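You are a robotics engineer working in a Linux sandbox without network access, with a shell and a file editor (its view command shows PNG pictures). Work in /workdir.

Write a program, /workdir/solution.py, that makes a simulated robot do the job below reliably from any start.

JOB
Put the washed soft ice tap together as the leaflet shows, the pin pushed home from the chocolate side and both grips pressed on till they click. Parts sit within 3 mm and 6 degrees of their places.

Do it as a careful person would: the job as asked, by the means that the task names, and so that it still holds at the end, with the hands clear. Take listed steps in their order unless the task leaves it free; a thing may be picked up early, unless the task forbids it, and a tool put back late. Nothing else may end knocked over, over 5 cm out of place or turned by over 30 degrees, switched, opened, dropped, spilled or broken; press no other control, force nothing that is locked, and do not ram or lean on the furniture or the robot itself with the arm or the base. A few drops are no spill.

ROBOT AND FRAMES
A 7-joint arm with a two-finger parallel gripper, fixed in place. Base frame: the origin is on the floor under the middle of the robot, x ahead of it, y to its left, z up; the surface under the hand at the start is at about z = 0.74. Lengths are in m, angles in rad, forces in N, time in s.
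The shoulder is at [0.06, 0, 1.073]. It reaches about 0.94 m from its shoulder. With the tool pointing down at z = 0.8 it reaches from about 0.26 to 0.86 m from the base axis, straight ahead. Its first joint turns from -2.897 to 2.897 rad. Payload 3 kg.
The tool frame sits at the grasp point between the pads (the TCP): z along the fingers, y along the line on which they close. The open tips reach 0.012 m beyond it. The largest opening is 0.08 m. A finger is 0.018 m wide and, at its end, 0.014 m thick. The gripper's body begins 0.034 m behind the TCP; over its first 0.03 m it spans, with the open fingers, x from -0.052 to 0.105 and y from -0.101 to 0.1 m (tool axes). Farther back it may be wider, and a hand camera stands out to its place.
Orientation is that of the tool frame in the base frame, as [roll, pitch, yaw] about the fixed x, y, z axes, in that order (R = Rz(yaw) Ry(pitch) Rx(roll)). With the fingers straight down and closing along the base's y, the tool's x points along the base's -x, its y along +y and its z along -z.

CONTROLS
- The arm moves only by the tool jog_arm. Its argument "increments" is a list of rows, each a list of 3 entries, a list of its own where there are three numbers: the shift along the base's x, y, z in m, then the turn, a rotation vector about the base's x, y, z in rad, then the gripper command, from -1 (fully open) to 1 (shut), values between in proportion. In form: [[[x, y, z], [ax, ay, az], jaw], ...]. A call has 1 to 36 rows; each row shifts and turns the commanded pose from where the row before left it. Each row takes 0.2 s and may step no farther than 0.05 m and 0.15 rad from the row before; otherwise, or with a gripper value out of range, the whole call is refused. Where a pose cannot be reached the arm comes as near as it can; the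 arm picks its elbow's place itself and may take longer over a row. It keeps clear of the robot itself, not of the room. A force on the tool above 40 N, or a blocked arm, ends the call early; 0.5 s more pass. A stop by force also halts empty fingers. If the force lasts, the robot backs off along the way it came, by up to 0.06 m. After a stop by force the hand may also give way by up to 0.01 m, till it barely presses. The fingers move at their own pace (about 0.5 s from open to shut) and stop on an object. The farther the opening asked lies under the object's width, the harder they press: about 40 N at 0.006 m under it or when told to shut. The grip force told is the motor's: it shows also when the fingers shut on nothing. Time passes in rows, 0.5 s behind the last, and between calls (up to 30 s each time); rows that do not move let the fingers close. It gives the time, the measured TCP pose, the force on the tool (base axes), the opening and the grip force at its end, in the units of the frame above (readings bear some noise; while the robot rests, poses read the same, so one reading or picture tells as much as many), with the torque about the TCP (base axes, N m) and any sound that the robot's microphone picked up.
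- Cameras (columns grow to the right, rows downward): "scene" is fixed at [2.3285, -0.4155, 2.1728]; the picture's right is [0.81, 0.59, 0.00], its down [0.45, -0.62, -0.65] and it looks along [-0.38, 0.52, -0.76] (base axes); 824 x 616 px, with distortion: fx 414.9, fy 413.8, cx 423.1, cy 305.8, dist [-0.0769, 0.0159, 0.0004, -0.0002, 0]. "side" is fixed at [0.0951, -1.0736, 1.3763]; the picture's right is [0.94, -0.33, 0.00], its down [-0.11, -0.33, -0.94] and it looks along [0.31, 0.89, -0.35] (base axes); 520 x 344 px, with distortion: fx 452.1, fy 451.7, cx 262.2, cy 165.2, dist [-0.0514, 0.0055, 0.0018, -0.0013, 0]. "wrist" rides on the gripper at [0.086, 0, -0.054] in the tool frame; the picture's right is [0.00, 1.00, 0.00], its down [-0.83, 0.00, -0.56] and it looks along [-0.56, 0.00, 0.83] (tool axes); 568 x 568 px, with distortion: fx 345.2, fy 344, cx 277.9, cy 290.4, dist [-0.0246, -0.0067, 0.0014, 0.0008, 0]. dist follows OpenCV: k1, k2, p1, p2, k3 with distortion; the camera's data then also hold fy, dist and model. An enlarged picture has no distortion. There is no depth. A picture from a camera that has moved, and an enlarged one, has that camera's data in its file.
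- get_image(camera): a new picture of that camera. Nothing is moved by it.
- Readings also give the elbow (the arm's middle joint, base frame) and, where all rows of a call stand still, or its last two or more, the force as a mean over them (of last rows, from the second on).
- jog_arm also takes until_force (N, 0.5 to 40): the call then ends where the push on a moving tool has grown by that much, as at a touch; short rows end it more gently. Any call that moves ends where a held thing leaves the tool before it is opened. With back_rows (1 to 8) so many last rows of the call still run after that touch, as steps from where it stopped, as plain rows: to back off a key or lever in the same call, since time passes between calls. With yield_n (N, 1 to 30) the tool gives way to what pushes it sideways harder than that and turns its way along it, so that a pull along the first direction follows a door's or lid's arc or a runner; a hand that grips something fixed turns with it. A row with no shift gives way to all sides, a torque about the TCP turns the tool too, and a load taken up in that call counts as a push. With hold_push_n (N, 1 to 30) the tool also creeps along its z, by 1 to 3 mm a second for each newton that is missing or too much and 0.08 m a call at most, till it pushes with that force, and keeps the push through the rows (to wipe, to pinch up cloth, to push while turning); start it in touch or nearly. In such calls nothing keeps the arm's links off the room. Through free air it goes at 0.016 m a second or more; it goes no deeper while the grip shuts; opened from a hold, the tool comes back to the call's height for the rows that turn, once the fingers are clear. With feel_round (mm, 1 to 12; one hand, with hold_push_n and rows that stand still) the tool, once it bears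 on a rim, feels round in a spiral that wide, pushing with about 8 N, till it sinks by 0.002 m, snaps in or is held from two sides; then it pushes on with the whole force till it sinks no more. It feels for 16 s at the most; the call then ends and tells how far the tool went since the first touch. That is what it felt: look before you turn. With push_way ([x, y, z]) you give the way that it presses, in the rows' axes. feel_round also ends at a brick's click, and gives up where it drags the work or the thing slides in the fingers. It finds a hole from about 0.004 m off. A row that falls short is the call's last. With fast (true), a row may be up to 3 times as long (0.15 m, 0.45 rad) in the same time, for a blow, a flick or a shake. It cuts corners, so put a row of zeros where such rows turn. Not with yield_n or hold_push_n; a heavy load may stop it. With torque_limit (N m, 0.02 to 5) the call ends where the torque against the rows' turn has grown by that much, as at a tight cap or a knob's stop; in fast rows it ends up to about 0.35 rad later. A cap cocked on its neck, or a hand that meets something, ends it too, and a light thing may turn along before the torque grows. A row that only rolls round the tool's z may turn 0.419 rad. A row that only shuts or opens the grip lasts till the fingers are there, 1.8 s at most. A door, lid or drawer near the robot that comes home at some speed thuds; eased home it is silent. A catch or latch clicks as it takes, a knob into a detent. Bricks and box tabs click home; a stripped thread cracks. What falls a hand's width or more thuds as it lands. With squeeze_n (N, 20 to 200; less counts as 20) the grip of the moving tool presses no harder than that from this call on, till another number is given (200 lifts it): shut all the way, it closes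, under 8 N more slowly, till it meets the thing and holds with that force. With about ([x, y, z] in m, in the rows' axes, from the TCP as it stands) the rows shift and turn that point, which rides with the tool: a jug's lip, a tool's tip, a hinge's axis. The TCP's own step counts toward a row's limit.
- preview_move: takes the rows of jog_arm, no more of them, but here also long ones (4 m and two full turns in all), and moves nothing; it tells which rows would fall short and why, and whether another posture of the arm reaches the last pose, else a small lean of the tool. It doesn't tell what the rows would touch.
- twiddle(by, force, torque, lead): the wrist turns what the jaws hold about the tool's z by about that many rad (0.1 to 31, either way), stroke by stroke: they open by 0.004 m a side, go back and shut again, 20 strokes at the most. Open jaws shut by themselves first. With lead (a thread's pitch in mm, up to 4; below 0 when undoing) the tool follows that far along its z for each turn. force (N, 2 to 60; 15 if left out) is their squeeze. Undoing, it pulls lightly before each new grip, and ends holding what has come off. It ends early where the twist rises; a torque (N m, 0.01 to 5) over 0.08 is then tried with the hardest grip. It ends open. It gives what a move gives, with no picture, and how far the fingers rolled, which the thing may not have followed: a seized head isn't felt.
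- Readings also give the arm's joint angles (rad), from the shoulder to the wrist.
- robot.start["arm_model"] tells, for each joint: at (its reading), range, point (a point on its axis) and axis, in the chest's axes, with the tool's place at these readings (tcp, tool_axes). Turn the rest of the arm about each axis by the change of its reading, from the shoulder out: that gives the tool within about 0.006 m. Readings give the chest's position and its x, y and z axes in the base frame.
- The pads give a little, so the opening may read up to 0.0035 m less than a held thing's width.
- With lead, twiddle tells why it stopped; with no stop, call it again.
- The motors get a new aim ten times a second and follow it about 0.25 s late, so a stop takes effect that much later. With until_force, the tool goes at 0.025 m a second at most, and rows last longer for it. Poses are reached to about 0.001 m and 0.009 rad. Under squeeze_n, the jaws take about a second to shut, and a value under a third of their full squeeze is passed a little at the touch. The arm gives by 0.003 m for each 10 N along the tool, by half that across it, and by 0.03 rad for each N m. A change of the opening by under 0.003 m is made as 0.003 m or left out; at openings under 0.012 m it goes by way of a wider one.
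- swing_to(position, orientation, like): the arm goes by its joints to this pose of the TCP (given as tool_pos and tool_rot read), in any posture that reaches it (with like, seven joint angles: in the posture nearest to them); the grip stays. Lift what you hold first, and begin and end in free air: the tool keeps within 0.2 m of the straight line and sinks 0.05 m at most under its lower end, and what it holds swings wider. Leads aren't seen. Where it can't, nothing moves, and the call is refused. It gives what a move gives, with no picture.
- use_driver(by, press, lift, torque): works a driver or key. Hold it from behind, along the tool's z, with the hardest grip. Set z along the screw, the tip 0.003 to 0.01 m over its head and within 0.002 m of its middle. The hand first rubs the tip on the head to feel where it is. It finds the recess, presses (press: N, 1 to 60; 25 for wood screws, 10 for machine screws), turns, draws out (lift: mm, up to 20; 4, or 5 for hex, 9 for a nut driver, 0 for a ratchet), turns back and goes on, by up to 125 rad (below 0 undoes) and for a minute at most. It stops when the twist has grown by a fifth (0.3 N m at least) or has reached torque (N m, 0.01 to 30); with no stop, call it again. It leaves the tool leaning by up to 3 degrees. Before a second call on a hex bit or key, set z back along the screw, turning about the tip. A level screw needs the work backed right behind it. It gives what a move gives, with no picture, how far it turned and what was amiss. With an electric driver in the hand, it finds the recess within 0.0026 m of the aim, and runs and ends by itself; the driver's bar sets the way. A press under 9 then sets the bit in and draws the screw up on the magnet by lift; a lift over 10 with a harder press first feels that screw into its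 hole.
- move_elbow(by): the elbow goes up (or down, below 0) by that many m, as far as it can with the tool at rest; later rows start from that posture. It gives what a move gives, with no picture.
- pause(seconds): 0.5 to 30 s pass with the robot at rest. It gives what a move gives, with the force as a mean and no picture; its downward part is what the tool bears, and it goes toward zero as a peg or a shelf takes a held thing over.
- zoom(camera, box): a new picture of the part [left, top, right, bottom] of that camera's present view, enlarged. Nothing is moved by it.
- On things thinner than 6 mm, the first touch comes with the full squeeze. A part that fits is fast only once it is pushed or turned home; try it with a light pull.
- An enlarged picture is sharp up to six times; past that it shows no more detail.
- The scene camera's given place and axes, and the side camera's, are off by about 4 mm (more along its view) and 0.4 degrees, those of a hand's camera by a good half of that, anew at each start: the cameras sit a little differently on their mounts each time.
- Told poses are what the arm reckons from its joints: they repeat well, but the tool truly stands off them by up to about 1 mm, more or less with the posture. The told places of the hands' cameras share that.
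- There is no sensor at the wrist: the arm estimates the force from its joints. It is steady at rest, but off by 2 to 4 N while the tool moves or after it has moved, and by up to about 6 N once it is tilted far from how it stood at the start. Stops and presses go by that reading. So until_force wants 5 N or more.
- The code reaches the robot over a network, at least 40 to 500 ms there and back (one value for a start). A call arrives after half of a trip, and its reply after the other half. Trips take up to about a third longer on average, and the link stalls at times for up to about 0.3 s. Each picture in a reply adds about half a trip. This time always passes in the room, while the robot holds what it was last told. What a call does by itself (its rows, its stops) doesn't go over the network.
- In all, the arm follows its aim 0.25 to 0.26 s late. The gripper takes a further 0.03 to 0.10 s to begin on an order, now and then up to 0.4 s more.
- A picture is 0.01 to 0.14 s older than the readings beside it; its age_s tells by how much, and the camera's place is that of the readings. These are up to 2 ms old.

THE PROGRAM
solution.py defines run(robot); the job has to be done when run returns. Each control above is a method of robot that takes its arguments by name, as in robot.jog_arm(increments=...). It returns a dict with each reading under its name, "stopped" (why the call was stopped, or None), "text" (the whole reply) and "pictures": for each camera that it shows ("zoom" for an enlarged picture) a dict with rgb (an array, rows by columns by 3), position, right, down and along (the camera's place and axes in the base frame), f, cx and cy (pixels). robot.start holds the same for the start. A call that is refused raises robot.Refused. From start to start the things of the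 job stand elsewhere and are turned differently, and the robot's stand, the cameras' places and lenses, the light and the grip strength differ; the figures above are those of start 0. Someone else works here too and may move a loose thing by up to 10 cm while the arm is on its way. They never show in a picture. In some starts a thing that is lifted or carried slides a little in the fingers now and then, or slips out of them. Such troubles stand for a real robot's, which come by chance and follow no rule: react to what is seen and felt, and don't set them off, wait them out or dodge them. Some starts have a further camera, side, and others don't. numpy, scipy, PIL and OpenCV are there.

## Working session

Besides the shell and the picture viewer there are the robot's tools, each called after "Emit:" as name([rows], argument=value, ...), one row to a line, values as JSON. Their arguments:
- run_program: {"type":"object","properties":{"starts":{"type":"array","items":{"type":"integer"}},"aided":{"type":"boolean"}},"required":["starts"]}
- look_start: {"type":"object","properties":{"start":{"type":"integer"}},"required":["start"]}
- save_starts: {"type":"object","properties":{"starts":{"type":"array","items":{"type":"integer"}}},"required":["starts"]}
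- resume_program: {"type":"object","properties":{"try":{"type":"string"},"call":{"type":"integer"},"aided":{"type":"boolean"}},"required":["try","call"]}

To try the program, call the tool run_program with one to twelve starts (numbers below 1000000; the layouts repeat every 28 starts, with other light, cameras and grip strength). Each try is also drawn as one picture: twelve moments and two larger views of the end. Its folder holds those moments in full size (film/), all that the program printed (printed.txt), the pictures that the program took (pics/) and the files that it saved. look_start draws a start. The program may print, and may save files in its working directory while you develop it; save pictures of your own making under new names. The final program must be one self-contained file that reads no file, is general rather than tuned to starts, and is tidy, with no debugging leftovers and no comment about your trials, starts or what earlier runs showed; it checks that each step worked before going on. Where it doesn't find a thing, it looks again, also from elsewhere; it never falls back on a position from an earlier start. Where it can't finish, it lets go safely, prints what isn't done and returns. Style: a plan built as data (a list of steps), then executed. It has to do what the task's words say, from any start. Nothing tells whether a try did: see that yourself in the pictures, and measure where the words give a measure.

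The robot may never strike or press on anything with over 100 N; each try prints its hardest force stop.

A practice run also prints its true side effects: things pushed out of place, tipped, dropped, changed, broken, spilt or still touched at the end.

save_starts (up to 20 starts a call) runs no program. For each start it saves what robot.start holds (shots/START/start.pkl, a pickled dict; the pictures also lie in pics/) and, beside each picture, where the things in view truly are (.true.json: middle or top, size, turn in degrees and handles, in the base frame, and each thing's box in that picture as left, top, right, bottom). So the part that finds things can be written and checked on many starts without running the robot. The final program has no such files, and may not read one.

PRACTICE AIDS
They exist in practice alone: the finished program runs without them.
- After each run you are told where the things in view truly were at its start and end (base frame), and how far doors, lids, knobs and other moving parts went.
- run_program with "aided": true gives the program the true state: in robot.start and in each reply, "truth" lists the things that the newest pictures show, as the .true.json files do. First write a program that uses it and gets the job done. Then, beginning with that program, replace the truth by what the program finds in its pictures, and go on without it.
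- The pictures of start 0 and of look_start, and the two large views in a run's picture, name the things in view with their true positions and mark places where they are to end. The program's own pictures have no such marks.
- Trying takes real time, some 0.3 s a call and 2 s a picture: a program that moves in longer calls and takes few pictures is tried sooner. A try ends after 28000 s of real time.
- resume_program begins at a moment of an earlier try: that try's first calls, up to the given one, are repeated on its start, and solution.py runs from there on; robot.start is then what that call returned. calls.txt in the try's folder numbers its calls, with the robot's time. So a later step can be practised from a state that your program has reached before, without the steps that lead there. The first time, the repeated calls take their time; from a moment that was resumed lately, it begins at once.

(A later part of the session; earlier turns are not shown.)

```bash
cd /workdir && cat src/e_arm.py src/f_room.py
```

```text
# ---------------------------------------------------------------- the robot's controls

WIDEST = 80 * MM


class Trouble(Exception):
    """Something didn't go as planned; the step may be tried again."""


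class Arm:
    """The arm, the jaws and the hand's camera, worked by poses."""

    def __init__(self, robot):
        self.robot, self.kinematics = robot, Kinematics(robot.start)
        self.read(robot.start)
        self.aim, self.asked = self.tool, self.width
        self.lens = View(robot.start["pictures"]["wrist"])
        self.pairs, self.heard = [], set()
        self.match_camera(self.lens.told)

    def read(self, reading):
        self.reading = reading
        self.tool = pose(Rotation.from_euler("xyz", reading["tool_rot"]).as_matrix(), reading["tool_pos"])

    def match_camera(self, told):
        """From all pictures so far: the camera's mount on the tool, and the standing bias of its told pose."""
        self.pairs.append((self.tool, told))
        first = inverse(self.pairs[0][0]) @ self.pairs[0][1]
        rows = [np.hstack([tool[:3, :3], np.eye(3)]) for tool, _ in self.pairs] + [0.25 * np.eye(6)[3:]]
        misfits = [difference(camera, tool @ first).reshape(2, 3).T for tool, camera in self.pairs] + [np.zeros((3, 2))]
        solution = np.linalg.lstsq(np.vstack(rows), np.vstack(misfits), rcond=None)[0]
        self.mount, self.bias = nudge(first, solution[:3].T.ravel()), solution[3:].T.ravel()
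        self.tool = nudge(told, -self.bias) @ inverse(self.mount)

    @property
    def joints(self):
        return np.array(self.reading["joint angles"])

    @property
    def width(self):
        return self.reading["grip_width"]

    @property
    def force(self):
        return np.array(self.reading["force"])

    def rows(self, steps, **options):
        """Send steps to the arm, which takes them to a tenth of a millimetre; their sum is kept."""
        jaw = float(np.clip(1 - 2 * self.asked / WIDEST, -1, 1))
        steps = np.diff(np.cumsum(steps, 0).round(4), axis=0, prepend=0).round(4)
        increments = [[step[:3].tolist(), step[3:].tolist(), jaw] for step in steps]
        self.read(self.robot.jog_arm(increments=increments, **options))
        self.heard.add(self.reading.get("heard"))

    def jaws(self, opening):
        self.asked = min(opening, WIDEST)
        self.rows(np.zeros((1, 6)))

    def jog(self, target, pace=12 * MM, **options):
        """Go straight to the target at so many m a row; tell whether nothing stopped the move."""
        whole = difference(target, self.aim)
        count = int(max(np.linalg.norm(whole[:3]) / pace, np.linalg.norm(whole[3:]) / 0.1) + 0.999)
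        for done in range(0, count, 36):
            self.rows([whole / count] * min(count - done, 36), **options)
            if self.reading["stopped"]:
                self.settle(whole)
                return False
        self.aim = target
        return True

    def settle(self, step):
        """Take over the commanded pose that a stop has left."""
        if "row's line" in self.reading["stopped"]:
            share = (self.tool[:3, 3] - self.aim[:3, 3]) @ step[:3] / max(step[:3] @ step[:3], 1e-12)
            self.aim = nudge(self.aim, share * step)
        else:
            self.aim = self.tool

    def swing(self, target, joints):
        """Go to a pose by the joints; where the arm finds no way of its own, lead it along that path by rows."""
        orientation = Rotation.from_matrix(target[:3, :3]).as_euler("xyz")
        try:
            self.read(self.robot.swing_to(position=target[:3, 3].tolist(), orientation=orientation.tolist(),
                                          like=joints.tolist()))
        except self.robot.Refused:
            count = min(int(np.abs(joints - self.joints).sum() / 0.08) + 2, 36 * 3)
            tools = [self.aim, *self.kinematics.forward(np.linspace(self.joints, joints, count)[1:-1])[0], target]
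            steps = [difference(after, before) for before, after in zip(tools, tools[1:])]
            for done in range(0, len(steps), 36):
                self.rows(steps[done:done + 36])
                if self.reading["stopped"]:
                    break
        self.aim = self.tool if self.reading["stopped"] else target
        if self.reading["stopped"]:
            raise Trouble(f"a move was stopped: {self.reading['stopped']}")

    def picture(self, around=None):
        """The hand camera's picture; if points are given, enlarged to a square that holds them."""
        if around is None:
            picture = self.robot.get_image(camera="wrist")["pictures"]["wrist"]
        else:
            self.lens.pose = self.tool @ self.mount
            pixels, size = self.lens.project(around), self.lens.size.min()
            side = int(np.clip(np.ptp(pixels, axis=0).max(), size / 6, size))
            corner = ((pixels.min(0) + pixels.max(0) - side) / 2).clip(0, self.lens.size - side).astype(int)
            box = [*corner.tolist(), *(corner + side).tolist()]
            picture = self.robot.zoom(camera="wrist", box=box)["pictures"]["zoom"]
        self.match_camera(frame(picture["along"], picture["down"], picture["position"]))
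        return picture


# ---------------------------------------------------------------- keeping clear of things

FINGER = [Solid(piece, PLAIN) for piece in finger_pieces(1, 0)]
PALM = [Solid(piece, PLAIN) for piece in (
    [(x * half, y * 102, z) for z, half in ((-34, 19), (-60, 25), (-100, 33)) for x in (-1, 1) for y in (-1, 1)],
    box((-53, 0), (-17, 17), (-80, -44)),
    box((0, 111), (-17, 17), (-110, -45)),
    lathe([(55, -100), (90, -125), (90, -175)], 10))]
SIGHT = 40 * MM


def hand_corners(opening):
    finger = np.vstack([solid.corners for solid in FINGER]) + Y * opening / 2
    return np.vstack([finger, finger * (1, -1, 1), *(solid.corners for solid in PALM)])


def hand_distance(points, opening, fingers=True):
    """How near the nearest of these points, given in the tool's frame, comes to the hand."""
    if not len(points):
        return SIGHT
    folded = np.column_stack([points[:, 0], np.abs(points[:, 1]) - opening / 2, points[:, 2]])
    return min([solid.distance(points).min() for solid in PALM]
               + [solid.distance(folded).min() for solid in FINGER if fingers])


class Obstacles:
    """The table and some things on it, for telling how far the robot would keep from them, up to SIGHT."""

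    def __init__(self, table, things):
        self.table, self.things = table, list(things)
        self.cloud = np.vstack([np.zeros((1, 3)), *(apply(at, shape.cloud) for shape, at in self.things)])
        self.tree = cKDTree(self.cloud)

    def point_gaps(self, points):
        gaps = np.minimum(points[..., 2] - self.table, SIGHT)
        for shape, at in self.things:
            local = apply(inverse(at), points)
            near = np.all((local > shape.corners.min(0) - SIGHT) & (local < shape.corners.max(0) + SIGHT), -1)
            near &= gaps > 0
            if near.any():
                gaps[near] = np.minimum(gaps[near], shape.distance(local[near]))
        return gaps

    def hand_gaps(self, tools, opening, load=None):
        """For each tool pose the gap round the hand and round its load, a cloud in the tool's frame."""
        tools, corners = np.asarray(tools), hand_corners(opening)
        gaps = self.point_gaps(apply_each(tools, corners if load is None else np.vstack([corners, load]))).min(1)
        low, high = corners.min(0) - SIGHT / 2, corners.max(0) + SIGHT / 2
        for k in np.flatnonzero(gaps > 0):
            local = (self.cloud - tools[k, :3, 3]) @ tools[k, :3, :3]
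            local = local[np.all((local > low) & (local < high), 1)]
            gaps[k] = min(gaps[k], hand_distance(local, opening))
        return gaps

    def link_gaps(self, points, axes):
        """For each posture, given by its joints' places and axes, the gap round the forearm and the wrist."""
        elbow, wrist, flange, side = points[:, 3], points[:, 5], points[:, 6], 60 * MM * axes[:, 5]
        forearm = (elbow + 2 * wrist) / 3
        balls = np.stack([elbow, (2 * elbow + wrist) / 3, forearm + side, forearm - side, wrist + side, wrist - side,
                          flange], 1)
        gaps = np.minimum(self.tree.query(balls, distance_upper_bound=0.15)[0], balls[..., 2] - self.table)
        return np.minimum((gaps - np.array([100, 100, 75, 75, 80, 80, 85]) * MM).min(1), SIGHT)


def find_route(kinematics, obstacles, joints, goal, goal_joints, opening, load=None):
    """Poses and postures to swing through, clear of everything and no higher than need be, or None."""
    def gaps(postures):
        tools, points, axes = kinematics.forward(postures)
        return tools, np.minimum(obstacles.hand_gaps(tools, opening, load), obstacles.link_gaps(points, axes))

    def passable(first, last):
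        count = int(np.abs(last - first) @ (0.8, 0.8, 0.6, 0.6, 0.3, 0.35, 0.15) / (12 * MM)) + 3
        share = np.linspace(0, 1, count)
        tools, room = gaps(first + share[:, None] * (last - first))
        places = tools[:, :3, 3]
        travelled = np.linalg.norm(np.diff(apply_each(tools, hand_corners(opening)), axis=0), axis=2).max(1)
        travelled = np.r_[0, np.cumsum(travelled)]
        needed = np.minimum(room[0] + 0.1 * travelled, room[-1] + 0.1 * (travelled[-1] - travelled)) - 2 * MM
        stray = np.linalg.norm(places - places[0] - share[:, None] * (places[-1] - places[0]), axis=1).max()
        sag = min(places[0, 2], places[-1, 2]) - places[:, 2].min()
        return np.all(room >= np.minimum(needed, 18 * MM)) and stray < 0.15 and sag < 0.035

    def raised(tool, posture):
        inward = unit((kinematics.shoulder - tool[:3, 3]) * (1, 1, 0))
        return [(shift(up * Z + back * inward) @ tool, posture)
                for up, back in ((0.04, 0), (0.09, 0), (0.08, 0.06), (0.16, 0.04), (0.16, 0.16), (0.26, 0.2))]

    start = kinematics.forward(joints)[0][0]
    if passable(joints, goal_joints):
        return [(goal, goal_joints)]
    stops = raised(start, joints) + raised(goal, goal_joints)
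    for share, up, reach in itertools.product((0.5, 0.25, 0.75), (0.25, 0.38), (0.45,)):
        posture = joints + share * (goal_joints - joints)
        tool = kinematics.forward(posture)[0][0]
        place = kinematics.shoulder * (1, 1, 0) + reach * heading(posture[0]) + (obstacles.table + up) * Z
        stops.append((pose(tool[:3, :3], place), posture))
    postures, reached = kinematics.solve(*zip(*stops), settle=0.3)
    usable = reached & (kinematics.margin(postures) > 0.05) & (gaps(postures)[1] > 10 * MM)
    nodes = [(start, joints), *((stop[0], posture) for stop, posture, ok in zip(stops, postures, usable) if ok),
             (goal, goal_joints)]
    queue, visited = [(0.0, [0])], set()
    while queue:
        queue.sort()
        cost, path = queue.pop(0)
        here = path[-1]
        if here in visited or (here and not passable(nodes[path[-2]][1], nodes[here][1])):
            continue
        if here == len(nodes) - 1:
            return [nodes[k] for k in path[1:]]
        visited.add(here)
        queue += [(cost + 0.05 + np.linalg.norm(node[0][:3, 3] - nodes[here][0][:3, 3]), [*path, k])
                  for k, node in enumerate(nodes) if k not in visited]
    return None
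```

```bash
cd /workdir && cat src/g_scene.py
```

```text
# ---------------------------------------------------------------- what stands where


def placed(things):
    return [(thing.kind.shape, thing.at) for thing in things]


def find_standing(views, kind, level, known):
    """The pose of a big thing that stands on the table, and how well its edges agree."""
    shape, maps = kind.shape, [evidence(view, known) for view in views]
    places = [place for view, colours in zip(views, maps)
              for place, area, _ in blobs(view, colours[kind.colour], level + shape.middle[2] / 2, 12 * MM)[:3]
              if area > 0.12 * shape.mean_outline and np.linalg.norm(place[:2]) < 1.15]
    steps = 0.35 * shape.radius * np.array([-1, 0, 1])
    seeds = [shift((place[0] + x, place[1] + y, level)) @ spin(Z, yaw)
             for place, x, y, yaw in itertools.product(places, steps, steps, range(0, 360, 20))]
    if kind is LEAFLET:
        seeds = [seed for seed in seeds if angle(seed[:3, 1], seed[:3, 3] * (1, 1, 0)) < 1.0]
    if not seeds:
        return None, 0.0
    poses, scores = colour_search(views, maps, shape, seeds, 4)
    poses = poses[scores > max(0.6 * scores[0], 0.08)]
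    if kind.colour == BLUE and len(poses):
        poses = np.array([at @ spin(Z, yaw) for at in poses for yaw in range(0, 360, 90)])
        poses = poses[distinct(shape, poses, -np.arange(len(poses), dtype=float), 8)]
    return best_fit(views, shape, poses, (12, 9, 6, 4, 2.5), ON_THE_TABLE, blockers=known)


@dataclass(eq=False)
class Hold:
    """A part between the fingers: its pose in the tool's frame, the opening that it gave, and whether it sits true."""
    kind: Kind
    at: np.ndarray
    width: float
    sure: bool


class Scene:
    """What is known of the things on the table, and the moves that go by it."""

    def __init__(self, arm):
        self.arm, self.kinematics = arm, arm.kinematics
        self.things, self.seated, self.overview, self.free_places = [], {}, [], []
        self.table, self.correction = 0.74, np.eye(4)
        self.held, self.wary = None, True
        pixels = np.mgrid[0:arm.lens.size[0]:4, 0:arm.lens.size[1]:4].reshape(2, -1).T
        under = np.linalg.norm((arm.lens.on_level(pixels, self.table) - arm.tool[:3, 3])[:, :2], axis=1) < 0.13
        self.tint = [np.median(hue[pixels[under, 1], pixels[under, 0]]) for hue in arm.lens.hues[:2]]

    def the(self, kind):
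        return next((thing for thing in self.things if thing.kind is kind), None)

    def others(self, *things):
        return placed(thing for thing in self.things if thing not in things)

    def loose(self, kind):
        return [thing for thing in self.things if thing.kind is kind and thing not in self.seated.values()]

    def missing(self):
        kinds = list(PARTS)
        for thing in [*self.things, self.held]:
            if thing and thing.kind in kinds:
                kinds.remove(thing.kind)
        return kinds

    def note(self, kind, at):
        """Note where a big thing stands; what is seated in the block goes with it."""
        thing = self.the(kind)
        if thing is None:
            self.things.append(Thing(kind, at))
            return
        if kind is BLOCK:
            for part in self.seated.values():
                part.at = at @ inverse(thing.at) @ part.at
        thing.at = at

    def forget(self, thing):
        self.things.remove(thing)
        self.seated = {step: part for step, part in self.seated.items() if part is not thing}

    def obstacles(self, *but):
        """While a part's place is in doubt, the whole table counts as high as the tallest part."""
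        return Obstacles(self.table + (0.08 if self.wary else 0), self.others(*but))

    @property
    def load(self):
        return None if self.held is None else apply(self.held.at, self.held.kind.shape.cloud[::6])

    def travel(self, goal, joints):
        """Swing to a pose on a route that is clear of everything known."""
        route = find_route(self.kinematics, self.obstacles(), self.arm.joints, goal, joints, self.arm.width, self.load)
        if route is None:
            raise Trouble("no clear way for the arm")
        for tool, posture in route:
            self.arm.swing(tool, posture)

    def view(self, middle=None, radius=0.0, of_load=False):
        """A picture from where the hand is, enlarged round a place if one is given."""
        rim = None if middle is None else middle + radius * np.vstack([np.eye(3), -np.eye(3)]) @ self.camera[:3, :3].T
        view = View(self.arm.picture(rim), self.tint)
        self.align([view])
        view.blockers = [(fingers_shape(round(self.arm.width, 3)), self.arm.tool)]
        if self.held and not of_load:
            view.blockers.append((self.held.kind.shape, self.arm.tool @ self.held.at))
        return view

    def align(self, views):
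        """Give the views the camera's true pose, as well as it is known."""
        for view in views:
            view.pose = nudge(view.told, -self.arm.bias) @ self.correction

    @property
    def camera(self):
        return self.arm.tool @ self.arm.mount

    def aimed_at(self, target, distance, bearing, tilt):
        """The tool pose whose camera looks at the target along this bearing, so far off the vertical."""
        along = heading(bearing) * np.sin(tilt) - Z * np.cos(tilt)
        down = heading(bearing) * np.cos(tilt) + Z * np.sin(tilt)
        return frame(along, down, target - distance * along) @ inverse(self.arm.mount)

    def look(self, target, radius, distance, earlier=(), along=None, subject=()):
        """Take a picture of a place from a free line of sight that differs from earlier ones, or lies along a way."""
        choices = list(itertools.product((1, 1.3), np.radians(np.arange(0, 360, 22.5)), np.radians((15, 30, 42, 54))))
        tools = np.array([self.aimed_at(target, far * distance, bearing, tilt) for far, bearing, tilt in choices])
        eyes = (tools @ self.arm.mount)[:, :3, 3]
        postures, margins = self.kinematics.postures(tools)
        merits = 2 * np.minimum(margins, 0.3) - 0.12 * np.abs(postures - self.arm.joints).sum(1)
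        merits -= [2 * (far - 1) + abs(tilt - 0.6) for far, _, tilt in choices]
        if earlier:
            merits += 3 * np.min([np.minimum(angle(eyes - target, view.eye - target), 1.0) for view in earlier], 0)
        if along is not None:
            merits -= 3 * angle(target - eyes, along)
        obstacles, others = self.obstacles(), self.others(*subject)
        usable = (margins > 0.08) & (obstacles.hand_gaps(tools, self.arm.width, self.load) > 20 * MM)
        usable &= obstacles.link_gaps(*self.kinematics.forward(postures)[1:]) > 15 * MM
        probes = target + 0.3 * radius * np.vstack([X, -X, Y, -Y, Z / 2, 0 * Z])
        for k in np.flatnonzero(usable):
            merits[k] -= sum(4 * shape.hides(at, eyes[k], probes).mean() for shape, at in others
                             if np.linalg.norm(at[:3, 3] - target) < shape.radius + distance)
        for k in sorted(np.flatnonzero(usable), key=lambda k: -merits[k])[:3]:
            with suppress(Trouble):
                self.travel(tools[k], postures[k])
                return self.view(target, radius)
        raise Trouble("no place to look from")

    def look_over(self, bearing):
        """A picture of the whole table at this bearing, from high up."""
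        for reach, tilt in ((0.65, 17), (0.6, 20), (0.55, 25)):
            target = self.kinematics.shoulder * (1, 1, 0) + reach * heading(bearing) + self.table * Z
            tool = self.aimed_at(target, 0.48, bearing, np.radians(tilt))
            postures, margins = self.kinematics.postures([tool])
            if margins[0] > 0.05:
                with suppress(Trouble):
                    self.travel(tool, postures[0])
                    self.overview.append(self.view())
                    return

    def bearing(self, place):
        way = np.asarray(place) - self.kinematics.shoulder
        return np.arctan2(way[..., 1], way[..., 0])

    def first_bearing(self):
        """Where the blue boards show in the first pictures; failing that, where the hand is."""
        places = []
        for picture in self.arm.robot.start["pictures"].values():
            view = View(picture)
            places += [place for place, area, _ in blobs(view, view.colours[BLUE] - 0.5, self.table, 20 * MM)
                       if 0.004 < area < 0.04 and 0.4 < np.linalg.norm(place[:2]) < 0.95]
        bearings = self.bearing(places or [self.arm.tool[:3, 3]])
        return (bearings.min() + bearings.max()) / 2

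    def find_fixture(self, *kinds):
        """Place, by the overview, that one of these big things whose edges agree best."""
        known = placed(thing for thing in self.things if thing.kind in FIXTURES and thing.kind not in kinds)
        found = [(*find_standing(self.overview, kind, self.table, known), kind) for kind in kinds]
        at, quality, kind = max(found, key=lambda result: result[1])
        if quality > 0.2:
            self.things = [thing for thing in self.things if thing.kind is kind or thing.kind not in kinds]
            self.note(kind, at)
        return kind

    def find_fixtures(self, block=True):
        self.find_fixture(LEAFLET)
        if block:
            self.find_fixture(BLOCK)
            self.find_fixture(LEAFLET)
        self.find_fixture(VALVE_BOARD if self.find_fixture(LEVER_BOARD, VALVE_BOARD) is LEVER_BOARD else LEVER_BOARD)

    def survey(self):
        """Look the table over till the block is found, and then to both sides of it."""
        first = self.bearing(self.the(BLOCK).middle) if self.the(BLOCK) else self.first_bearing()
        self.overview, self.wary = [], True
        if not self.held:
            self.arm.jaws(14 * MM)
        for offset in (0, 0.45, -0.45, 0.9, -0.9, 1.35, -1.35):
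            self.look_over(first + offset)
            self.find_fixtures()
            if self.the(BLOCK):
                break
        else:
            raise Trouble("the tap block is nowhere to be seen")
        middle = self.bearing(self.the(BLOCK).middle)
        for bearing in middle + np.array([0, 0.42, -0.42]):
            if np.abs(self.bearing([view.eye for view in self.overview]) - bearing).min() > 0.2:
                self.look_over(bearing)
        self.find_fixtures()

    def measure_block(self):
        """Look at the block from all round, which also shows how the camera truly sits on the hand."""
        block, views = self.the(BLOCK), []
        for _ in range(5):
            views.append(self.look(apply(block.at, (0, 0, 0.085)), 0.085, 0.24, views, subject=[block]))
            views[-1].blockers += placed(self.seated.values())
        self.correction = np.eye(4)
        self.align(views)
        result = calibrate(views, BLOCK.shape, block.at)
        if result is None:
            raise Trouble("the tap block doesn't look as it should")
        self.note(BLOCK, result[0])
        self.correction = result[1]
        self.table = block.at[2, 3]
        self.align(self.overview)
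        self.find_fixtures(block=False)

    def check_block(self, view):
        """Correct the block's pose by a picture of it."""
        block = self.the(BLOCK)
        at, quality = best_fit([view], BLOCK.shape, [block.at], (4, 3, 2, 1.2, 0.7, 0.4),
                               spring((2, 2, 0.4), (0.1, 0.1, 1)), blockers=self.others(block))
        if quality < 0.5:
            raise Trouble("the tap block is no longer where it was")
        self.note(BLOCK, at)

    def examine(self, kind, place):
        """Look at a place from two sides, and note the part if it is there."""
        views, place = [], np.r_[place[:2], self.table + 0.03]
        known = placed(thing for thing in self.things if thing.kind.colour != BLUE)
        for reach, needed in ((22 * MM, 0.45), (22 * MM, 0.58)):
            views.append(self.look(place, kind.shape.radius + 0.03, 0.22, views))
            at, quality = recognise(views, kind, place, reach, self.table, known)
            if quality < needed:
                return
        part = Thing(lever_flavour(views, at) if kind in LEVERS else kind, at)
        if part.kind in self.missing() and not self.taken(part.middle):
            self.things.append(part)

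    def taken(self, place):
        """Whether a part that is already known lies at this place."""
        return any(thing.kind in PARTS and np.linalg.norm(thing.middle - place) < 14 * MM for thing in self.things)

    def look_about(self, turn):
        """A new overview from nearer by: pictures of the table all round the block."""
        middle, self.overview = self.the(BLOCK).at[:3, 3], []
        for bearing in self.bearing(middle) + turn + np.radians([0, 60, 120, 180, 240, 300]):
            with suppress(Trouble):
                self.overview.append(self.look(middle + 0.22 * heading(bearing), 0.4, 0.38))

    def find_parts(self):
        """Search for all the parts whose places are not known."""
        places = grid(self.the(BLOCK).at[:3, 3], 0.55, 4 * MM)
        reach = np.linalg.norm((places - self.kinematics.shoulder)[:, :2], axis=1)
        places = places[(reach > 0.25) & (reach < 0.97)]
        for attempt in range(3):
            if not self.missing():
                break
            if attempt:
                self.look_about(0.5 * attempt)
            known = placed(thing for thing in self.things if thing.kind.colour != BLUE)
            for _, kind, place in suggestions(self.overview, self.missing(), places, known):
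                if kind in self.missing() and not self.taken(place):
                    with suppress(Trouble):
                        self.examine(kind, place)
        self.wary = False

    def take_stock(self):
        """Find out where everything is."""
        self.survey()
        self.measure_block()
        self.free_places = self.find_free_places()
        self.find_parts()

    def find_free_places(self):
        """Places near the robot, each with the share of bare table that the overview shows round it."""
        places = []
        for reach, offset in itertools.product((0.38, 0.43, 0.48), np.linspace(-0.8, 0.8, 11)):
            place = self.kinematics.shoulder * (1, 1, 0) + reach * heading(self.bearing(self.the(BLOCK).middle) + offset)
            patch, shares = grid(place + self.table * Z, 0.07, 0.01), [0]
            for view in self.overview:
                pixels = view.project(patch)
                shares.append(np.mean(sample(view.colours[WOOD], pixels[None])[0] * view.contains(pixels)))
            places.append((place + self.table * Z, max(shares) - 0.3 * abs(offset) - abs(reach - 0.43)))
        return places

    def free_place(self, *but):
        """The best place to set a part down."""
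        tree = self.obstacles(*but).tree
        return max(self.free_places, key=lambda row: row[1] + 10 * min(tree.query(row[0])[0], 0.14))[0]
```

```bash
cd /workdir && cat src/h_grasp.py src/i_plan.py
```

```text
# ---------------------------------------------------------------- choosing grasps

TIP = 11.5 * MM
STANDOFF, RETREAT, LIFT = 65 * MM, 45 * MM, 45 * MM
SPINS = np.array([spin(Z, degrees) for degrees in range(0, 360, 10)])


@dataclass(frozen=True, eq=False)
class Grasp:
    """The tool's pose in a part's frame, the part's width there, and the price of this hold."""
    tool: np.ndarray
    width: float
    cost: float


@dataclass(frozen=True, eq=False)
class Reach:
    """A pose for the tool, the free pose from which it gets there, the posture in that one, and their price.

    Where the jaws come askew, they turn the part as they shut.
    """
    tool: np.ndarray
    entry: np.ndarray
    joints: np.ndarray
    opening: float
    cost: float
    askew: bool = False


LEVER_HOLDS = (((0, 0, 48), Z, (X, -X), 14, 4, 0), ((0, 0, 36), Z, (X, -X), 14, 4, 0.4),
               ((0, 0, 0), Z, (X, -X), 18, 4, 0.8), ((0, 0, 47), Z, (Y, -Y), 12, 5, 0.3),
               ((0, 0, 27), Z, (Y, -Y), 12, 5, 0.6), ((0, 25, -5.4), Y, (Z, -Z), 10.8, 5, 0.8))
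HOLDS = {  # place, the part's length there, lines for the jaws, width, half the height of a flat face (mm), price
    VALVE: [((0, 0, height), Z, (Y,), 24, 0, cost) for height, cost in ((72.5, 0), (36, 0.5), (14, 0.8))],
    VANILLA: LEVER_HOLDS,
    CHOCOLATE: LEVER_HOLDS,
    PIN: [((0, 0, height), Z, (Y,), width, 0, cost)
          for height, width, cost in ((-12, 18, 0), (-16, 18, 0.3), (18, 6, 0.8), (38, 6, 0.8), (58, 6, 1))],
    GRIP: [((0, 0, height), Z, (Y,), 24.5, 0, cost) for height, cost in ((17, 0), (12, 0.3))]}


def backed(tools, distance):
    return tools @ shift(-distance * Z)


@lru_cache(maxsize=None)
def grasps(kind):
    """All the ways to hold a part: pitched about the line of the jaws, with the tips more or less past its axis."""
    found = []
    for place, length, lines, width, flat, cost in HOLDS[kind]:
        for line, pitch, bite in itertools.product(lines, range(0, 360, 15), (9.5, 7, 4.5, 2, -0.5)):
            tool = frame(length, line, np.array(place) * MM) @ spin(Y, pitch) @ shift((bite * MM - TIP) * Z)
            shallow = max(9.5 - bite - flat - 3 * abs(np.sin(np.radians(2 * pitch))), 0)
            cloud = apply(inverse(tool), kind.shape.cloud)
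            if shallow < 8 and hand_distance(cloud, width * MM) > -0.7 * MM and hand_distance(cloud, 0, False) > 4 * MM:
                found.append(Grasp(tool, width * MM, cost + 0.03 * shallow ** 2 + 0.03 * (9.5 - bite)))
    return found


def spun(kind, at):
    """The poses in which a part looks the same."""
    return at @ SPINS if kind.turned else at[None]


def lean_cost(tools):
    """The price of leaning the tool; it may not point upward."""
    lean = np.arccos(np.clip(-tools[..., 2, 2], -1, 1))
    return np.where(lean < 1.6, 0.4 * lean ** 2 + 0.2 * lean ** 4, np.inf)


def best_reach(kinematics, obstacles, stages, limit=np.inf, prices=0.0):
    """The cheapest of some straight runs of the tool that is clear and within reach, or None.

    Each stage gives the jaws' opening, one pose of each run and a load: first where it works, then where it begins.
    """
    tools = np.stack([poses for _, poses, _ in stages])
    costs, room = lean_cost(tools[0]) + prices, np.full(tools.shape[1], SIGHT)
    alive = np.flatnonzero(costs < limit)
    for (opening, _, load), poses in zip(stages, tools):
        room[alive] = np.minimum(room[alive], obstacles.hand_gaps(poses[alive], opening, load))
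        alive = alive[(room[alive] > 1.2 * MM) & (costs[alive] + room_cost(room[alive]) < limit)]
        if not len(alive):
            return None
    costs = costs[alive] + room_cost(room[alive])
    working, margins = kinematics.postures(tools[0, alive])
    alive, costs, working = alive[margins > 0.08], costs[margins > 0.08], working[margins > 0.08]
    if not len(alive):
        return None
    joints, reached = kinematics.solve(tools[:, alive].reshape(-1, 4, 4), np.tile(working, (len(tools), 1)), rounds=12)
    usable = reached & (obstacles.link_gaps(*kinematics.forward(joints)[1:]) > 0)
    margins = np.where(usable, kinematics.margin(joints), -1).reshape(len(tools), -1).min(0)
    costs = np.where(margins > 0.08, costs + 12 * np.maximum(0.4 - margins, 0) ** 2, np.inf)
    k = costs.argmin()
    if costs[k] >= limit:
        return None
    return Reach(tools[0, alive[k]], tools[1, alive[k]], joints[len(alive) + k], stages[0][0], costs[k])


def room_cost(room):
    return 0.02 * np.maximum(7 - room / MM, 0) ** 2


def reach_to_take(kinematics, obstacles, thing, grasp, limit, end=None, skew=0):
    """Grasp a part and lift it; or bring it straight to the given end and draw the opened hand back."""
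    tools = spun(thing.kind, thing.at) @ grasp.tool
    cloud, span = apply(inverse(grasp.tool), thing.kind.shape.cloud[::4]), grasp.width
    if skew:
        tools = np.array([nudge(tool, np.r_[0, 0, 0, side * np.radians(skew) * Z]) for tool in tools
                          for side in (1, -1) if tool[2, 2] < -0.6]).reshape(-1, 4, 4)
        span = span / np.cos(np.radians(skew)) + 18 * MM * np.tan(np.radians(skew))
    for slack, price in ((8 * MM, 0), (4 * MM, 0.5)):
        opening = span + 2 * slack
        if skew:
            points = apply(thing.at, thing.kind.shape.cloud[::2])
            prices = [0 if hand_distance(apply(inverse(tool), points), opening) > MM else np.inf for tool in tools]
        stages = [(opening, tools, None), (opening, backed(tools, STANDOFF), None),
                  (opening, backed(tools, STANDOFF / 3), None), (grasp.width, tools, None)]
        if end is None:
            stages += [(grasp.width, shift(share * LIFT * Z) @ tools, cloud) for share in (0.6, 1)]
        else:
            ends = spun(thing.kind, end) @ grasp.tool
            stages += [(grasp.width, ends, None), (opening, ends, None), (opening, backed(ends, RETREAT), None)]
        reach = len(tools) and best_reach(kinematics, obstacles, stages, limit - price, np.array(prices) if skew else 0)
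        if reach:
            return replace(reach, cost=reach.cost + price, askew=skew > 0)
    return None


def reach_to_put(kinematics, obstacles, ends, run, grasp, limit):
    """Bring a held part by this straight run to one of the poses, and draw the opened hand back."""
    tools, opening = ends @ grasp.tool, grasp.width + 8 * MM
    stages = [(opening, tools, None), *((grasp.width, shift(-share * run) @ tools, None) for share in (1, 0.6, 0.3)),
              (opening, backed(tools, RETREAT / 2), None), (opening, backed(tools, RETREAT), None)]
    return best_reach(kinematics, obstacles, stages, limit)


def plan_move(kinematics, obstacles, thing, holds, ends, run, limit=np.inf, skew=0):
    """The cheapest grasp with which a part can be taken and brought to one of the poses, with both reaches; or None."""
    starts, best = spun(thing.kind, thing.at), None
    bounds = [(lean_cost(starts @ grasp.tool).min(), lean_cost(ends @ grasp.tool).min()) for grasp in holds]
    for grasp, (taking, putting) in sorted(zip(holds, bounds), key=lambda pair: pair[0].cost + sum(pair[1])):
        if grasp.cost + taking + putting >= limit - 0.2:
            break
        take = reach_to_take(kinematics, obstacles, thing, grasp, limit - grasp.cost - putting, skew=skew)
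        put = take and reach_to_put(kinematics, obstacles, ends, run, grasp, limit - grasp.cost - take.cost)
        if put:
            best, limit = (grasp, take, put), grasp.cost + take.cost + put.cost
    return best


# ---------------------------------------------------------------- the plan


@dataclass(frozen=True, eq=False)
class Step:
    """A part and its seat, in the block's frame.

    The part comes along the way from so far off (lead), and meets the seat at depth from home. It is pushed with
    force at most, up to over past home. It may be let go of on the way, where it stands short of home by a rest.
    """
    words: str
    kind: Kind
    home: np.ndarray
    way: np.ndarray
    lead: float
    depth: float
    force: float
    over: float
    rests: tuple = (0.0,)
    clearance: float = 0.0


def valve_step(words, side):
    return Step(words, VALVE, shift(np.array([side * BORE_X, BORE_Y, BORE_FLOOR]) * MM), -Z,
                lead=80 * MM, depth=50 * MM, force=10, over=3 * MM)


def lever_step(words, kind, side):
    return Step(words, kind, shift(np.array([side * BORE_X, PIVOT_Y, PIVOT_Z]) * MM), Y,
                lead=68 * MM, depth=54 * MM, force=8, over=0.3 * MM, clearance=1.5 * MM)


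def pin_step(words):
    return Step(words, PIN, frame(-X, Z, np.array([BLOCK_HALF, PIVOT_Y, PIVOT_Z]) * MM), -X,
                lead=122 * MM, depth=109 * MM, force=8, over=3 * MM, rests=(0.0, 30 * MM, 55 * MM, 75 * MM))


def grip_step(words, side):
    return Step(words, GRIP, shift(np.array([side * BORE_X, PIVOT_Y, PIVOT_Z + STEM_TOP]) * MM), -Z,
                lead=35 * MM, depth=10 * MM, force=30, over=12 * MM)


PLAN = [
    valve_step("drop a valve into the vanilla bore", -1),
    valve_step("drop a valve into the chocolate bore", 1),
    lever_step("slide the vanilla lever onto its valve", VANILLA, -1),
    lever_step("slide the chocolate lever onto its valve", CHOCOLATE, 1),
    pin_step("push the pin home from the chocolate side"),
    grip_step("press a grip onto the vanilla lever", -1),
    grip_step("press a grip onto the chocolate lever", 1),
]
```

```bash
cd /workdir && cat src/j_work.py; cat t22.py tail_spy.py tail_dev.py
```

```text
# ---------------------------------------------------------------- doing the steps


@dataclass(frozen=True, eq=False)
class Goal:
    """Poses to bring a part to by a straight run, at a price: in its seat, so far short of home, or on the table."""
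    ends: np.ndarray
    run: np.ndarray
    price: float
    short: float = None


LEVER_LAYS = (([np.eye(4)], 3), ([spin(Y, 10), spin(Y, -10)], 3.5), ([spin(Y, 92), spin(Y, -92), spin(X, 94)], 6))
LAYS = {  # attitudes in which a part may be set down, with their price
    VALVE: (([spin(X, 90)], 3),),
    VANILLA: LEVER_LAYS,
    CHOCOLATE: LEVER_LAYS,
    PIN: (([spin(X, 92)], 3),),
    GRIP: (([np.eye(4)], 3), ([spin(X, 88)], 3.5), ([spin(X, 103)], 4), ([spin(X, 180)], 7))}


def is_square(kind, tool):
    """Whether this hold is true enough for the seat: a lever's flanks have to lie on the pads."""
    return kind.turned or abs(tool[0, 1]) > 0.9


class Fitter:
    """Carries out the steps of the plan, by what it sees and feels."""

    def __init__(self, robot):
        self.arm = Arm(robot)
        self.scene, self.kinematics = Scene(self.arm), self.arm.kinematics
        self.stale, self.views = True, []
        self.spoilt, self.fetched = set(), []

    def carry_out(self, step):
        self.spoilt, troubles = set(), 0
        for _ in range(30):
            try:
                if self.advance(step):
                    return
            except Trouble as trouble:
                print(f"{step.words}: {trouble}")
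                self.recover()
                troubles += 1
                if troubles > 6:
                    break
        raise Trouble("it wouldn't work")

    def advance(self, step):
        """Do the next thing that the step calls for; tell whether it is done."""
        if self.stale:
            self.scene.take_stock()
            self.stale = False
        elif self.scene.held:
            self.put(step)
        elif step not in self.scene.seated:
            self.pick(step)
        elif self.is_home(step):
            return True
        else:
            self.push(step)
        return False

    def recover(self):
        """Note what the fingers still hold, and get the hand up and away."""
        arm, scene = self.arm, self.scene
        if scene.held and abs(arm.width - scene.held.width) > 3 * MM:
            scene.held = None
        self.stale, self.views = True, []
        with suppress(Trouble):
            self.rise()

    def rise(self):
        arm, scene = self.arm, self.scene
        if scene.the(BLOCK) and arm.tool[2, 3] < scene.table + 0.2:
            scene.wary = False
            scene.look_over(scene.bearing(arm.tool[:3, 3]))

    def seat(self, step):
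        """The part's pose at home and its way there, in the base frame."""
        block = self.scene.the(BLOCK).at
        return block @ step.home, block[:3, :3] @ step.way

    def seat_goals(self, step):
        home, way = self.seat(step)
        for short in step.rests:
            end = shift(step.clearance * Z - short * way) @ home
            yield Goal(spun(step.kind, end), (step.lead - short) * way, (short > 0) + short / 0.06, short)

    def table_goals(self, step, part=None):
        """The ways to set a part down at a free place, but for the one in which it lies there already."""
        scene, shape = self.scene, step.kind.shape
        place, home = scene.free_place(part), self.seat(step)[0]
        fitted = pose(turn((scene.bearing(place) - scene.bearing(home[:3, 3])) * Z) @ home[:3, :3])
        for faces, price in LAYS[step.kind]:
            if part in self.fetched and min(angle(face[2, :3], part.at[2, :3]) for face in faces) < 0.3:
                continue
            ends = []
            for face, yaw in itertools.product(faces, (0, -45, 45, -90, 90)):
                if abs(face[2, 2]) < 0.5 and step.kind is not PIN:
                    bearing = scene.bearing(place) + np.pi - np.arctan2(face[1, 2], face[0, 2])
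                else:
                    bearing = np.arctan2(*(fitted @ inverse(face))[[1, 0], 0])
                end = spin(Z, yaw + np.degrees(bearing)) @ face
                end[:3, 3] = place - apply(end, shape.middle) * (1, 1, 0) - apply(end, shape.corners)[:, 2].min() * Z
                if yaw == 0 or abs(face[2, 2]) < 0.99 or not step.kind.turned:
                    ends.append(spun(step.kind, end))
            yield Goal(np.vstack(ends), -30 * MM * Z, price)

    def pick(self, step):
        """Take up the part that is easiest to bring to the seat, be it by way of a free place."""
        scene, best, limit = self.scene, None, np.inf
        if not scene.loose(step.kind):
            raise Trouble(f"no {step.kind.name} is to be seen")
        for skew in (0, 18, 35):
            for part in scene.loose(step.kind):
                obstacles = scene.obstacles(part)
                for goal in [*self.seat_goals(step)] * (skew == 0) + [*self.table_goals(step, part)]:
                    holds = [grasp for grasp in grasps(step.kind) if grasp not in self.spoilt
                             and (goal.short is None or is_square(step.kind, grasp.tool))]
                    price = goal.price + skew / 10
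                    move = plan_move(self.kinematics, obstacles, part, holds, goal.ends, goal.run, limit - price, skew)
                    if move:
                        best, limit = (part, *move[:2]), price + sum(item.cost for item in move)
        if best is None:
            raise Trouble(f"the {step.kind.name} can't be taken where it lies")
        self.grasp(*best)
        if not self.arm.jog(shift(LIFT * Z) @ self.arm.aim, 4 * MM, until_force=15):
            raise Trouble(f"the {step.kind.name} didn't come up")
        self.check_hold()

    def grasp(self, part, grasp, reach):
        """Make sure that the part is still there, and close the fingers on it."""
        arm, scene, shape = self.arm, self.scene, part.kind.shape
        self.spoilt.add(grasp)
        self.views = []
        arm.jaws(reach.opening)
        scene.travel(reach.entry, reach.joints)
        view = scene.view(part.middle, shape.radius + 5 * MM)
        at, quality = best_fit([view], shape, [part.at], (3, 2, 1.2, 0.7, 0.4), spring((1.5, 1.5, 0.5), (1, 1, 2)),
                               blockers=scene.others(part))
        if quality < 0.45:
            scene.forget(part)
            raise Trouble(f"the {part.kind.name} is no longer where it was")
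        tool = at @ inverse(part.at) @ reach.tool
        arrived = arm.jog(backed(tool, 30 * MM), 4 * MM, until_force=10) and arm.jog(tool, 1.5 * MM, until_force=8)
        scene.forget(part)
        if arrived:
            arm.jaws(0)
        if not arrived or not -2.5 * MM < arm.width + MM - grasp.width < (8 if reach.askew else 2.5) * MM:
            self.let_go(reach.opening)
            raise Trouble(f"the fingers missed the {part.kind.name}")
        error = (inverse(arm.tool) @ tool)[:3, 3] * (1, 0, 1)
        scene.held = Hold(part.kind, shift(error) @ inverse(grasp.tool), arm.width,
                          is_square(part.kind, grasp.tool) and not reach.askew)
        self.spoilt.remove(grasp)

    def let_go(self, opening):
        """Open the fingers and draw them back."""
        self.arm.jaws(opening)
        self.scene.held = None
        self.arm.jog(backed(self.arm.aim, RETREAT), 5 * MM)

    def check_hold(self):
        """See how the part sits in the fingers, in which it may have slid."""
        arm, hold = self.arm, self.scene.held
        if abs(arm.width - hold.width) > 3 * MM:
            raise Trouble(f"the {hold.kind.name} has slipped out of the fingers")
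        shape, tool = hold.kind.shape, arm.tool
        view = self.scene.view(apply(tool @ hold.at, shape.middle), shape.radius + 8 * MM, of_load=True)
        at, quality = best_fit([view], shape, [tool @ hold.at], (2, 1.2, 0.7, 0.4),
                               spring((0.7, 0.3, 0.7), (0.3, 1, 0.3), tool[:3, :3]), tool[:3, 3])
        slides = [tool @ shift(np.array([x, 0, z]) * MM) @ spin(Y, pitch) @ hold.at
                  for pitch in (0, -8, 8, -18, 18) for x, z in ((0, 0), (0, 5), (5, 0), (-5, 0))]
        slid, better = best_fit([view], shape, slides, (4, 3, 2, 1.2, 0.7, 0.4),
                                spring((4, 0.3, 4), (0.3, 8, 0.3), tool[:3, :3]), tool[:3, 3], enough=0.85)
        hold.at = inverse(tool) @ (slid if better > quality + 0.1 else at)

    def put(self, step):
        """Bring the held part to its seat or, where the hold doesn't allow that, set it down."""
        scene, hold, best, limit = self.scene, self.scene.held, None, np.inf
        grasp, obstacles = Grasp(inverse(hold.at), hold.width + MM, 0), scene.obstacles()
        for goal in [*self.seat_goals(step)] * hold.sure + [*self.table_goals(step)]:
            reach = reach_to_put(self.kinematics, obstacles, goal.ends, goal.run, grasp, limit - goal.price)
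            if reach:
                best, limit = (goal, reach), goal.price + reach.cost
        if best is None:
            raise Trouble(f"the {hold.kind.name} can't be put anywhere as it is held")
        goal, reach = best
        scene.travel(reach.entry, reach.joints)
        self.check_hold()
        if goal.short is None:
            self.set_down(reach.tool @ inverse(grasp.tool), reach.opening)
        else:
            self.insert(step, goal.short, reach.opening)

    def set_down(self, end, opening):
        arm, scene, kind = self.arm, self.scene, self.scene.held.kind
        tool = end @ inverse(scene.held.at)
        arm.jog(shift(6 * MM * Z) @ tool, 3 * MM, until_force=8) and arm.jog(shift(-5 * MM * Z) @ tool, 0.7 * MM, until_force=6)
        if abs(arm.tool[2, 3] - tool[2, 3]) > 4 * MM:
            arm.jog(shift(30 * MM * Z) @ tool, 5 * MM)
            raise Trouble(f"the {kind.name} didn't meet the table where it should")
        self.let_go(opening)
        scene.examine(kind, apply(end, kind.shape.middle))
        self.stale = bool(kind in scene.missing())
        self.fetched += scene.things[-1:] * (not self.stale)

    def insert(self, step, short, opening):
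        """Bring the held part into its seat; where it catches, try a little to the side."""
        arm, scene, hold = self.arm, self.scene, self.scene.held
        scene.check_block(scene.view(apply(scene.the(BLOCK).at, 85 * MM * Z), 90 * MM))
        home, way = self.seat(step)
        home = hold.kind.nearest(home, arm.tool @ hold.at)
        across = scene.the(BLOCK).at[:3, 1 if step.kind is PIN else 0]
        offsets = [(0, 0), (0.9, 0), (-0.9, 0), (0, 1), (0, -1), (1.8, 0), (-1.8, 0)]
        for aside in np.array(offsets) * (1.5 if hold.kind.turned else 1) * MM @ [across, np.cross(across, way)]:
            end = shift(aside + step.clearance * Z) @ home @ inverse(hold.at)
            if not arm.jog(shift(-(step.depth + 5 * MM) * way) @ end, 3 * MM, until_force=10):
                break
            if self.press(step, end, short) < max(short + 4 * MM, 0.3 * step.depth):
                return self.leave(step, opening)
            arm.jog(shift(-(step.depth + 5 * MM) * way) @ end, 3 * MM)
        arm.jog(shift(-step.lead * way) @ end, 3 * MM)
        raise Trouble(f"the {hold.kind.name} won't go in")

    def press(self, step, end, short=0.0):
        """Push the held part along its way till it stops or is far enough; tell how far it is from home."""
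        way = self.seat(step)[1]
        self.arm.jog(shift((-short if short else step.over) * way) @ end, MM, until_force=step.force)
        return (end[:3, 3] - self.arm.tool[:3, 3]) @ way

    def leave(self, step, opening):
        """Let go of the held part in its seat."""
        arm, scene = self.arm, self.scene
        if step.clearance:
            arm.jog(shift(-0.7 * step.clearance * Z) @ arm.aim)
        part = scene.seated[step] = Thing(step.kind, arm.tool @ scene.held.at)
        scene.things.append(part)
        self.let_go(opening)

    def is_home(self, step):
        """See where the part is in its seat; tell whether that is home."""
        scene, part, shape = self.scene, self.scene.seated[step], step.kind.shape
        cloud = apply(part.at, shape.cloud)
        middle = np.median(cloud[BLOCK.shape.distance(apply(inverse(scene.the(BLOCK).at), cloud)) > 0], 0)
        views = []
        for _ in range(3):
            views.append(scene.look(middle, 80 * MM, 0.2, views, subject=[part]))
            scene.check_block(views[-1])
            home, way = self.seat(step)
            home = part.kind.nearest(home, part.at)
            short = np.clip((home[:3, 3] - part.at[:3, 3]) @ way, 0, None)
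            starts = [shift(-back * way) @ home for back in (short, *np.arange(0, step.depth + 5 * MM, 5 * MM))]
            stiffness = spring(np.abs(step.way) * 4 + 0.7, (4 if step.kind in (*LEVERS, GRIP) else 1, 1, 1),
                               scene.the(BLOCK).at[:3, :3])
            at, quality = best_fit(views, shape, starts, (3, 2, 1.2, 0.7, 0.4), stiffness, blockers=scene.others(part),
                                   enough=0.75)
            if quality > 0.55:
                part.at = at
                error = difference(part.kind.nearest(at, home), home)
                if np.linalg.norm(error[:3]) < 2 * MM and np.linalg.norm(error[3:]) < np.radians(4):
                    return True
                if len(views) > 1:
                    return False
        scene.forget(part)
        raise Trouble(f"the {part.kind.name} isn't in its seat")

    def push(self, step):
        """Take hold of a part that is in its seat, and bring it home, or as far toward it as that hold allows."""
        scene, part = self.scene, self.scene.seated[step]
        home, way = self.seat(step)
        home, obstacles = part.kind.nearest(home, part.at), scene.obstacles(part)
        best, limit = None, np.inf
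        for short in step.rests:
            for grasp in sorted(grasps(part.kind), key=lambda grasp: grasp.cost):
                price = grasp.cost + 3 * (short > 0) + short / 0.03
                if grasp not in self.spoilt and (short == 0 or short + 10 * MM < (home - part.at)[:3, 3] @ way):
                    reach = reach_to_take(self.kinematics, obstacles, part, grasp, limit - price, shift(-short * way) @ home)
                    if reach:
                        best, limit = (grasp, reach, short), price + reach.cost
        if best is None:
            raise Trouble(f"the {part.kind.name} can't be reached in its seat")
        grasp, reach, short = best
        self.grasp(part, grasp, reach)
        home = part.kind.nearest(home, self.arm.tool @ scene.held.at)
        self.press(step, shift(step.clearance * Z) @ home @ inverse(scene.held.at), short)
        self.leave(step, reach.opening)

    def finish(self):
        """Leave nothing in the fingers, and the hand clear of the work."""
        with suppress(Trouble):
            self.rise()


def run(robot):
    fitter, undone = Fitter(robot), list(PLAN)
    try:
        while undone:
            fitter.carry_out(undone[0])
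            undone.pop(0)
    except Trouble:
        print("Not done:", "; ".join(step.words for step in undone))
    fitter.finish()
# planning-only rehearsal on the recorded datasets
from dev import *
res=pickle.load(open('res.pkl','rb'))
def settle(k,at,table):
    tilt=np.degrees(angle(at[:3,2],Z))
    if k in LEVERS and tilt<20: at=frame(Z,at[:3,1],at[:3,3])
    elif k is GRIP and 60<tilt<130: at=frame(unit(at[:3,2]*(1,1,0))+0.05*Z,at[:3,1],at[:3,3])
    return shift((table-apply(at,k.shape.corners)[:,2].min())*Z)@at
class Dry(Fitter):
    def grasp(s,part,grasp,reach):
        s.arm.robot.o['grip_width']=reach.opening; s.scene.travel(reach.entry,reach.joints)
        s.go(reach.tool); s.scene.forget(part); s.arm.robot.o['grip_width']=grasp.width-MM; s.scene.held=Hold(part.kind,inverse(grasp.tool),grasp.width-MM,is_square(part.kind,grasp.tool) and not reach.askew)
        s.out+=f' [{grasp.cost:.1f}+{reach.cost:.1f} l{np.degrees(angle(reach.tool[:3,2],-Z)):.0f}'+' askew'*reach.askew
    def go(s,T):
        q=s.kinematics.solve([T],[s.arm.joints])[0][0]; s.arm.read(s.arm.robot.put(T,q)); s.arm.aim=T
    def check_hold(s): pass
    def set_down(s,end,opening):
        k=s.scene.held.kind; T=end@inverse(s.scene.held.at); s.out+=f' table l{np.degrees(angle(T[:3,2],-Z)):.0f} t{np.degrees(angle(end[:3,2],Z)):.0f}]'
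        s.go(backed(T,RETREAT)); s.scene.held=None; s.scene.things.append(Thing(k,settle(k,end,s.scene.table))); s.fetched.append(s.scene.things[-1])
    def insert(s,step,short,opening):
        home,way=s.seat(step); h=s.scene.held; end=shift(-short*way)@h.kind.nearest(home,s.arm.tool@h.at); s.end(step,end)
    def end(s,step,end):
        h=s.scene.held; T=end@inverse(h.at)
        s.out+=f' seat l{np.degrees(angle(T[:3,2],-Z)):.0f}]'
        s.go(backed(T,RETREAT)); p=s.scene.seated[step]=Thing(h.kind,end); s.scene.things.append(p); s.scene.held=None
    def press(s,step,end,short=0): s.pressed=shift(-short*s.seat(step)[1])@end@s.scene.held.at
    def leave(s,step,opening): s.end(step,s.pressed)
    def is_home(s,step): return np.linalg.norm(s.scene.seated[step].at[:3,3]-s.seat(step)[0][:3,3])<0.003
for n in map(int,sys.argv[1:]):
    D=dataset(n); F=Dry(Mock(n)); sc=F.scene; sc.things=list(D['things']); sc.table=D['table']; sc.wary=False; sc.overview=D['over']; F.stale=False
    F.arm.jog=lambda T,*a,**k:(F.go(T),True)[1]
    known=placed(t for t in D['things'] if t.kind.colour!=BLUE)
    for t,vs in D['parts']:
        k=KINDS[t['name']]; sc.things.append(Thing(k,recognise(vs,k,np.array(t['centre']),0.006,sc.table,known)[0]))
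    sc.free_places=sc.find_free_places(); t0=time.time(); F.out=f'{n}:'
    for step in PLAN:
        F.out+=f'\n  {step.kind.name[:5]}'; t1=time.time()
        try:
            for _ in range(9):
                if F.advance(step): break
        except Trouble as e:
            F.out+=f' TROUBLE {e}'; sc.held=None
        if step not in sc.seated: sc.seated[step]=Thing(step.kind,F.seat(step)[0]); sc.things.append(sc.seated[step]); F.out+=' FAILED'
        F.out+=f' {time.time()-t1:.0f}s'
    print(F.out.replace('\n  ',' | '),flush=True)

import pickle, time, builtins
np.set_printoptions(precision=2, suppress=True, linewidth=200)
LOG = open('log.txt', 'w')
def log(*a): builtins.print(*a, file=LOG, flush=True)
class Spy:
    def __init__(s, robot):
        s.r, s.start, s.Refused, s.truth, s.n = robot, robot.start, robot.Refused, [], 0
        s.note(robot.start)
    def note(s, o):
        for t in o.get('truth') or []:
            s.truth = [u for u in s.truth if not (u['name'] == t['name'] and np.linalg.norm(np.subtract(u['centre'], t['centre'])) < 0.004)] + [t]
    def __getattr__(s, name):
        def call(**k):
            try: o = getattr(s.r, name)(**k)
            except s.Refused as e:
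                log('   REFUSED', name, e); raise
            s.note(o); s.n += 1; s.last = o
            if 'tool_pos' in o and name not in ('zoom', 'get_image'):
                extra = {a: b for a, b in k.items() if a not in ('increments', 'position', 'orientation', 'like')}
                log(f"   {s.n} {o['time_s']:.0f}s {name[:5]} {len(k.get('increments', []))} {extra or ''} p{np.array(o['tool_pos']) * 1000} F{np.array(o['force']).round(1)} w{o['grip_width'] * 1000:.1f} g{o['grasp_force']:.0f}", o['stopped'] or '', {a: b for a, b in o.items() if a not in s.start and a not in ('truth','mean force') and 'joints allow' not in a} or '')
            return o
        return call
KINDS={'draw valve':VALVE,'vanilla lever':VANILLA,'chocolate lever':CHOCOLATE,'pivot pin':PIN,'lever grip':GRIP}

import sys, traceback
def _wrap_fit():
    g = globals(); bf = best_fit
    def spy_fit(views, shape, starts, *a, **k):
        at, q = bf(views, shape, starts, *a, **k)
        who = sys._getframe(1).f_code.co_name
        if who not in ('calibrate', 'find_standing') and at is not None:
            d = difference(at @ shift(shape.middle), starts[0] @ shift(shape.middle))
            mid = apply(at, shape.middle)
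            T = [t for t in ROBOT.last.get('truth') or [] if (KINDS.get(t['name']) or BLOCK).shape is shape and (t['name'] in KINDS or 'block' in t['name'])]
            tr = min([(np.array(t['centre']) - mid) * 1000 for t in T], key=np.linalg.norm, default='')
            log(f'  fit {who} q{q:.2f} at{(mid*1000).round(1)} tilt{np.degrees(angle(at[:3,2],Z)):.0f} d{(d[:3]*1000).round(1)}{np.degrees(d[3:]).round(1)}', tr if isinstance(tr, str) else f'true{tr.round(1)}')
        return at, q
    g['best_fit'] = spy_fit
_wrap_fit()
def _trace(cls, *names):
    for name in names:
        def wrap(f, name=name):
            def g(self, *a, **k):
                t0 = time.process_time()
                d = []
                for x in a:
                    if isinstance(x, Step): d.append(x.words)
                    elif isinstance(x, Kind): d.append(x.name)
                    elif isinstance(x, Grasp): d.append(f'grasp z{x.tool[:3,2].round(2)} p{(x.tool[:3,3]*1000).round()} c{x.cost:.1f}')
                    elif isinstance(x, Reach): d.append(f'reach z{x.tool[:3,2].round(2)} c{x.cost:.1f} o{x.opening*1000:.0f}')
                    elif isinstance(x, float): d.append(round(x, 3))
                    elif isinstance(x, np.ndarray) and x.size == 3: d.append((x*1000).round())
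                log(f'{name.upper()}', *d, f'cpu{t0:.0f}')
                try: r = f(self, *a, **k)
                except Trouble as e:
                    log(f'TROUBLE in {name}: {e}'); raise
                if isinstance(r, (bool, float, np.bool_)): log(f'  {name} ->', r)
                return r
            return g
        setattr(cls, name, wrap(getattr(cls, name)))
_trace(Fitter, 'pick', 'grasp', 'put', 'set_down', 'insert', 'press', 'is_home', 'push', 'recover')
_trace(Scene, 'survey', 'measure_block', 'examine', 'look_about', 'find_parts')
_run = run
def run(robot):
    global ROBOT
    ROBOT = Spy(robot); t0 = time.time()
    try: _run(ROBOT)
    except Exception:
        log(traceback.format_exc()); raise
    finally: print(f'calls {ROBOT.n} cpu {time.process_time():.0f} real {time.time()-t0:.0f}')
```

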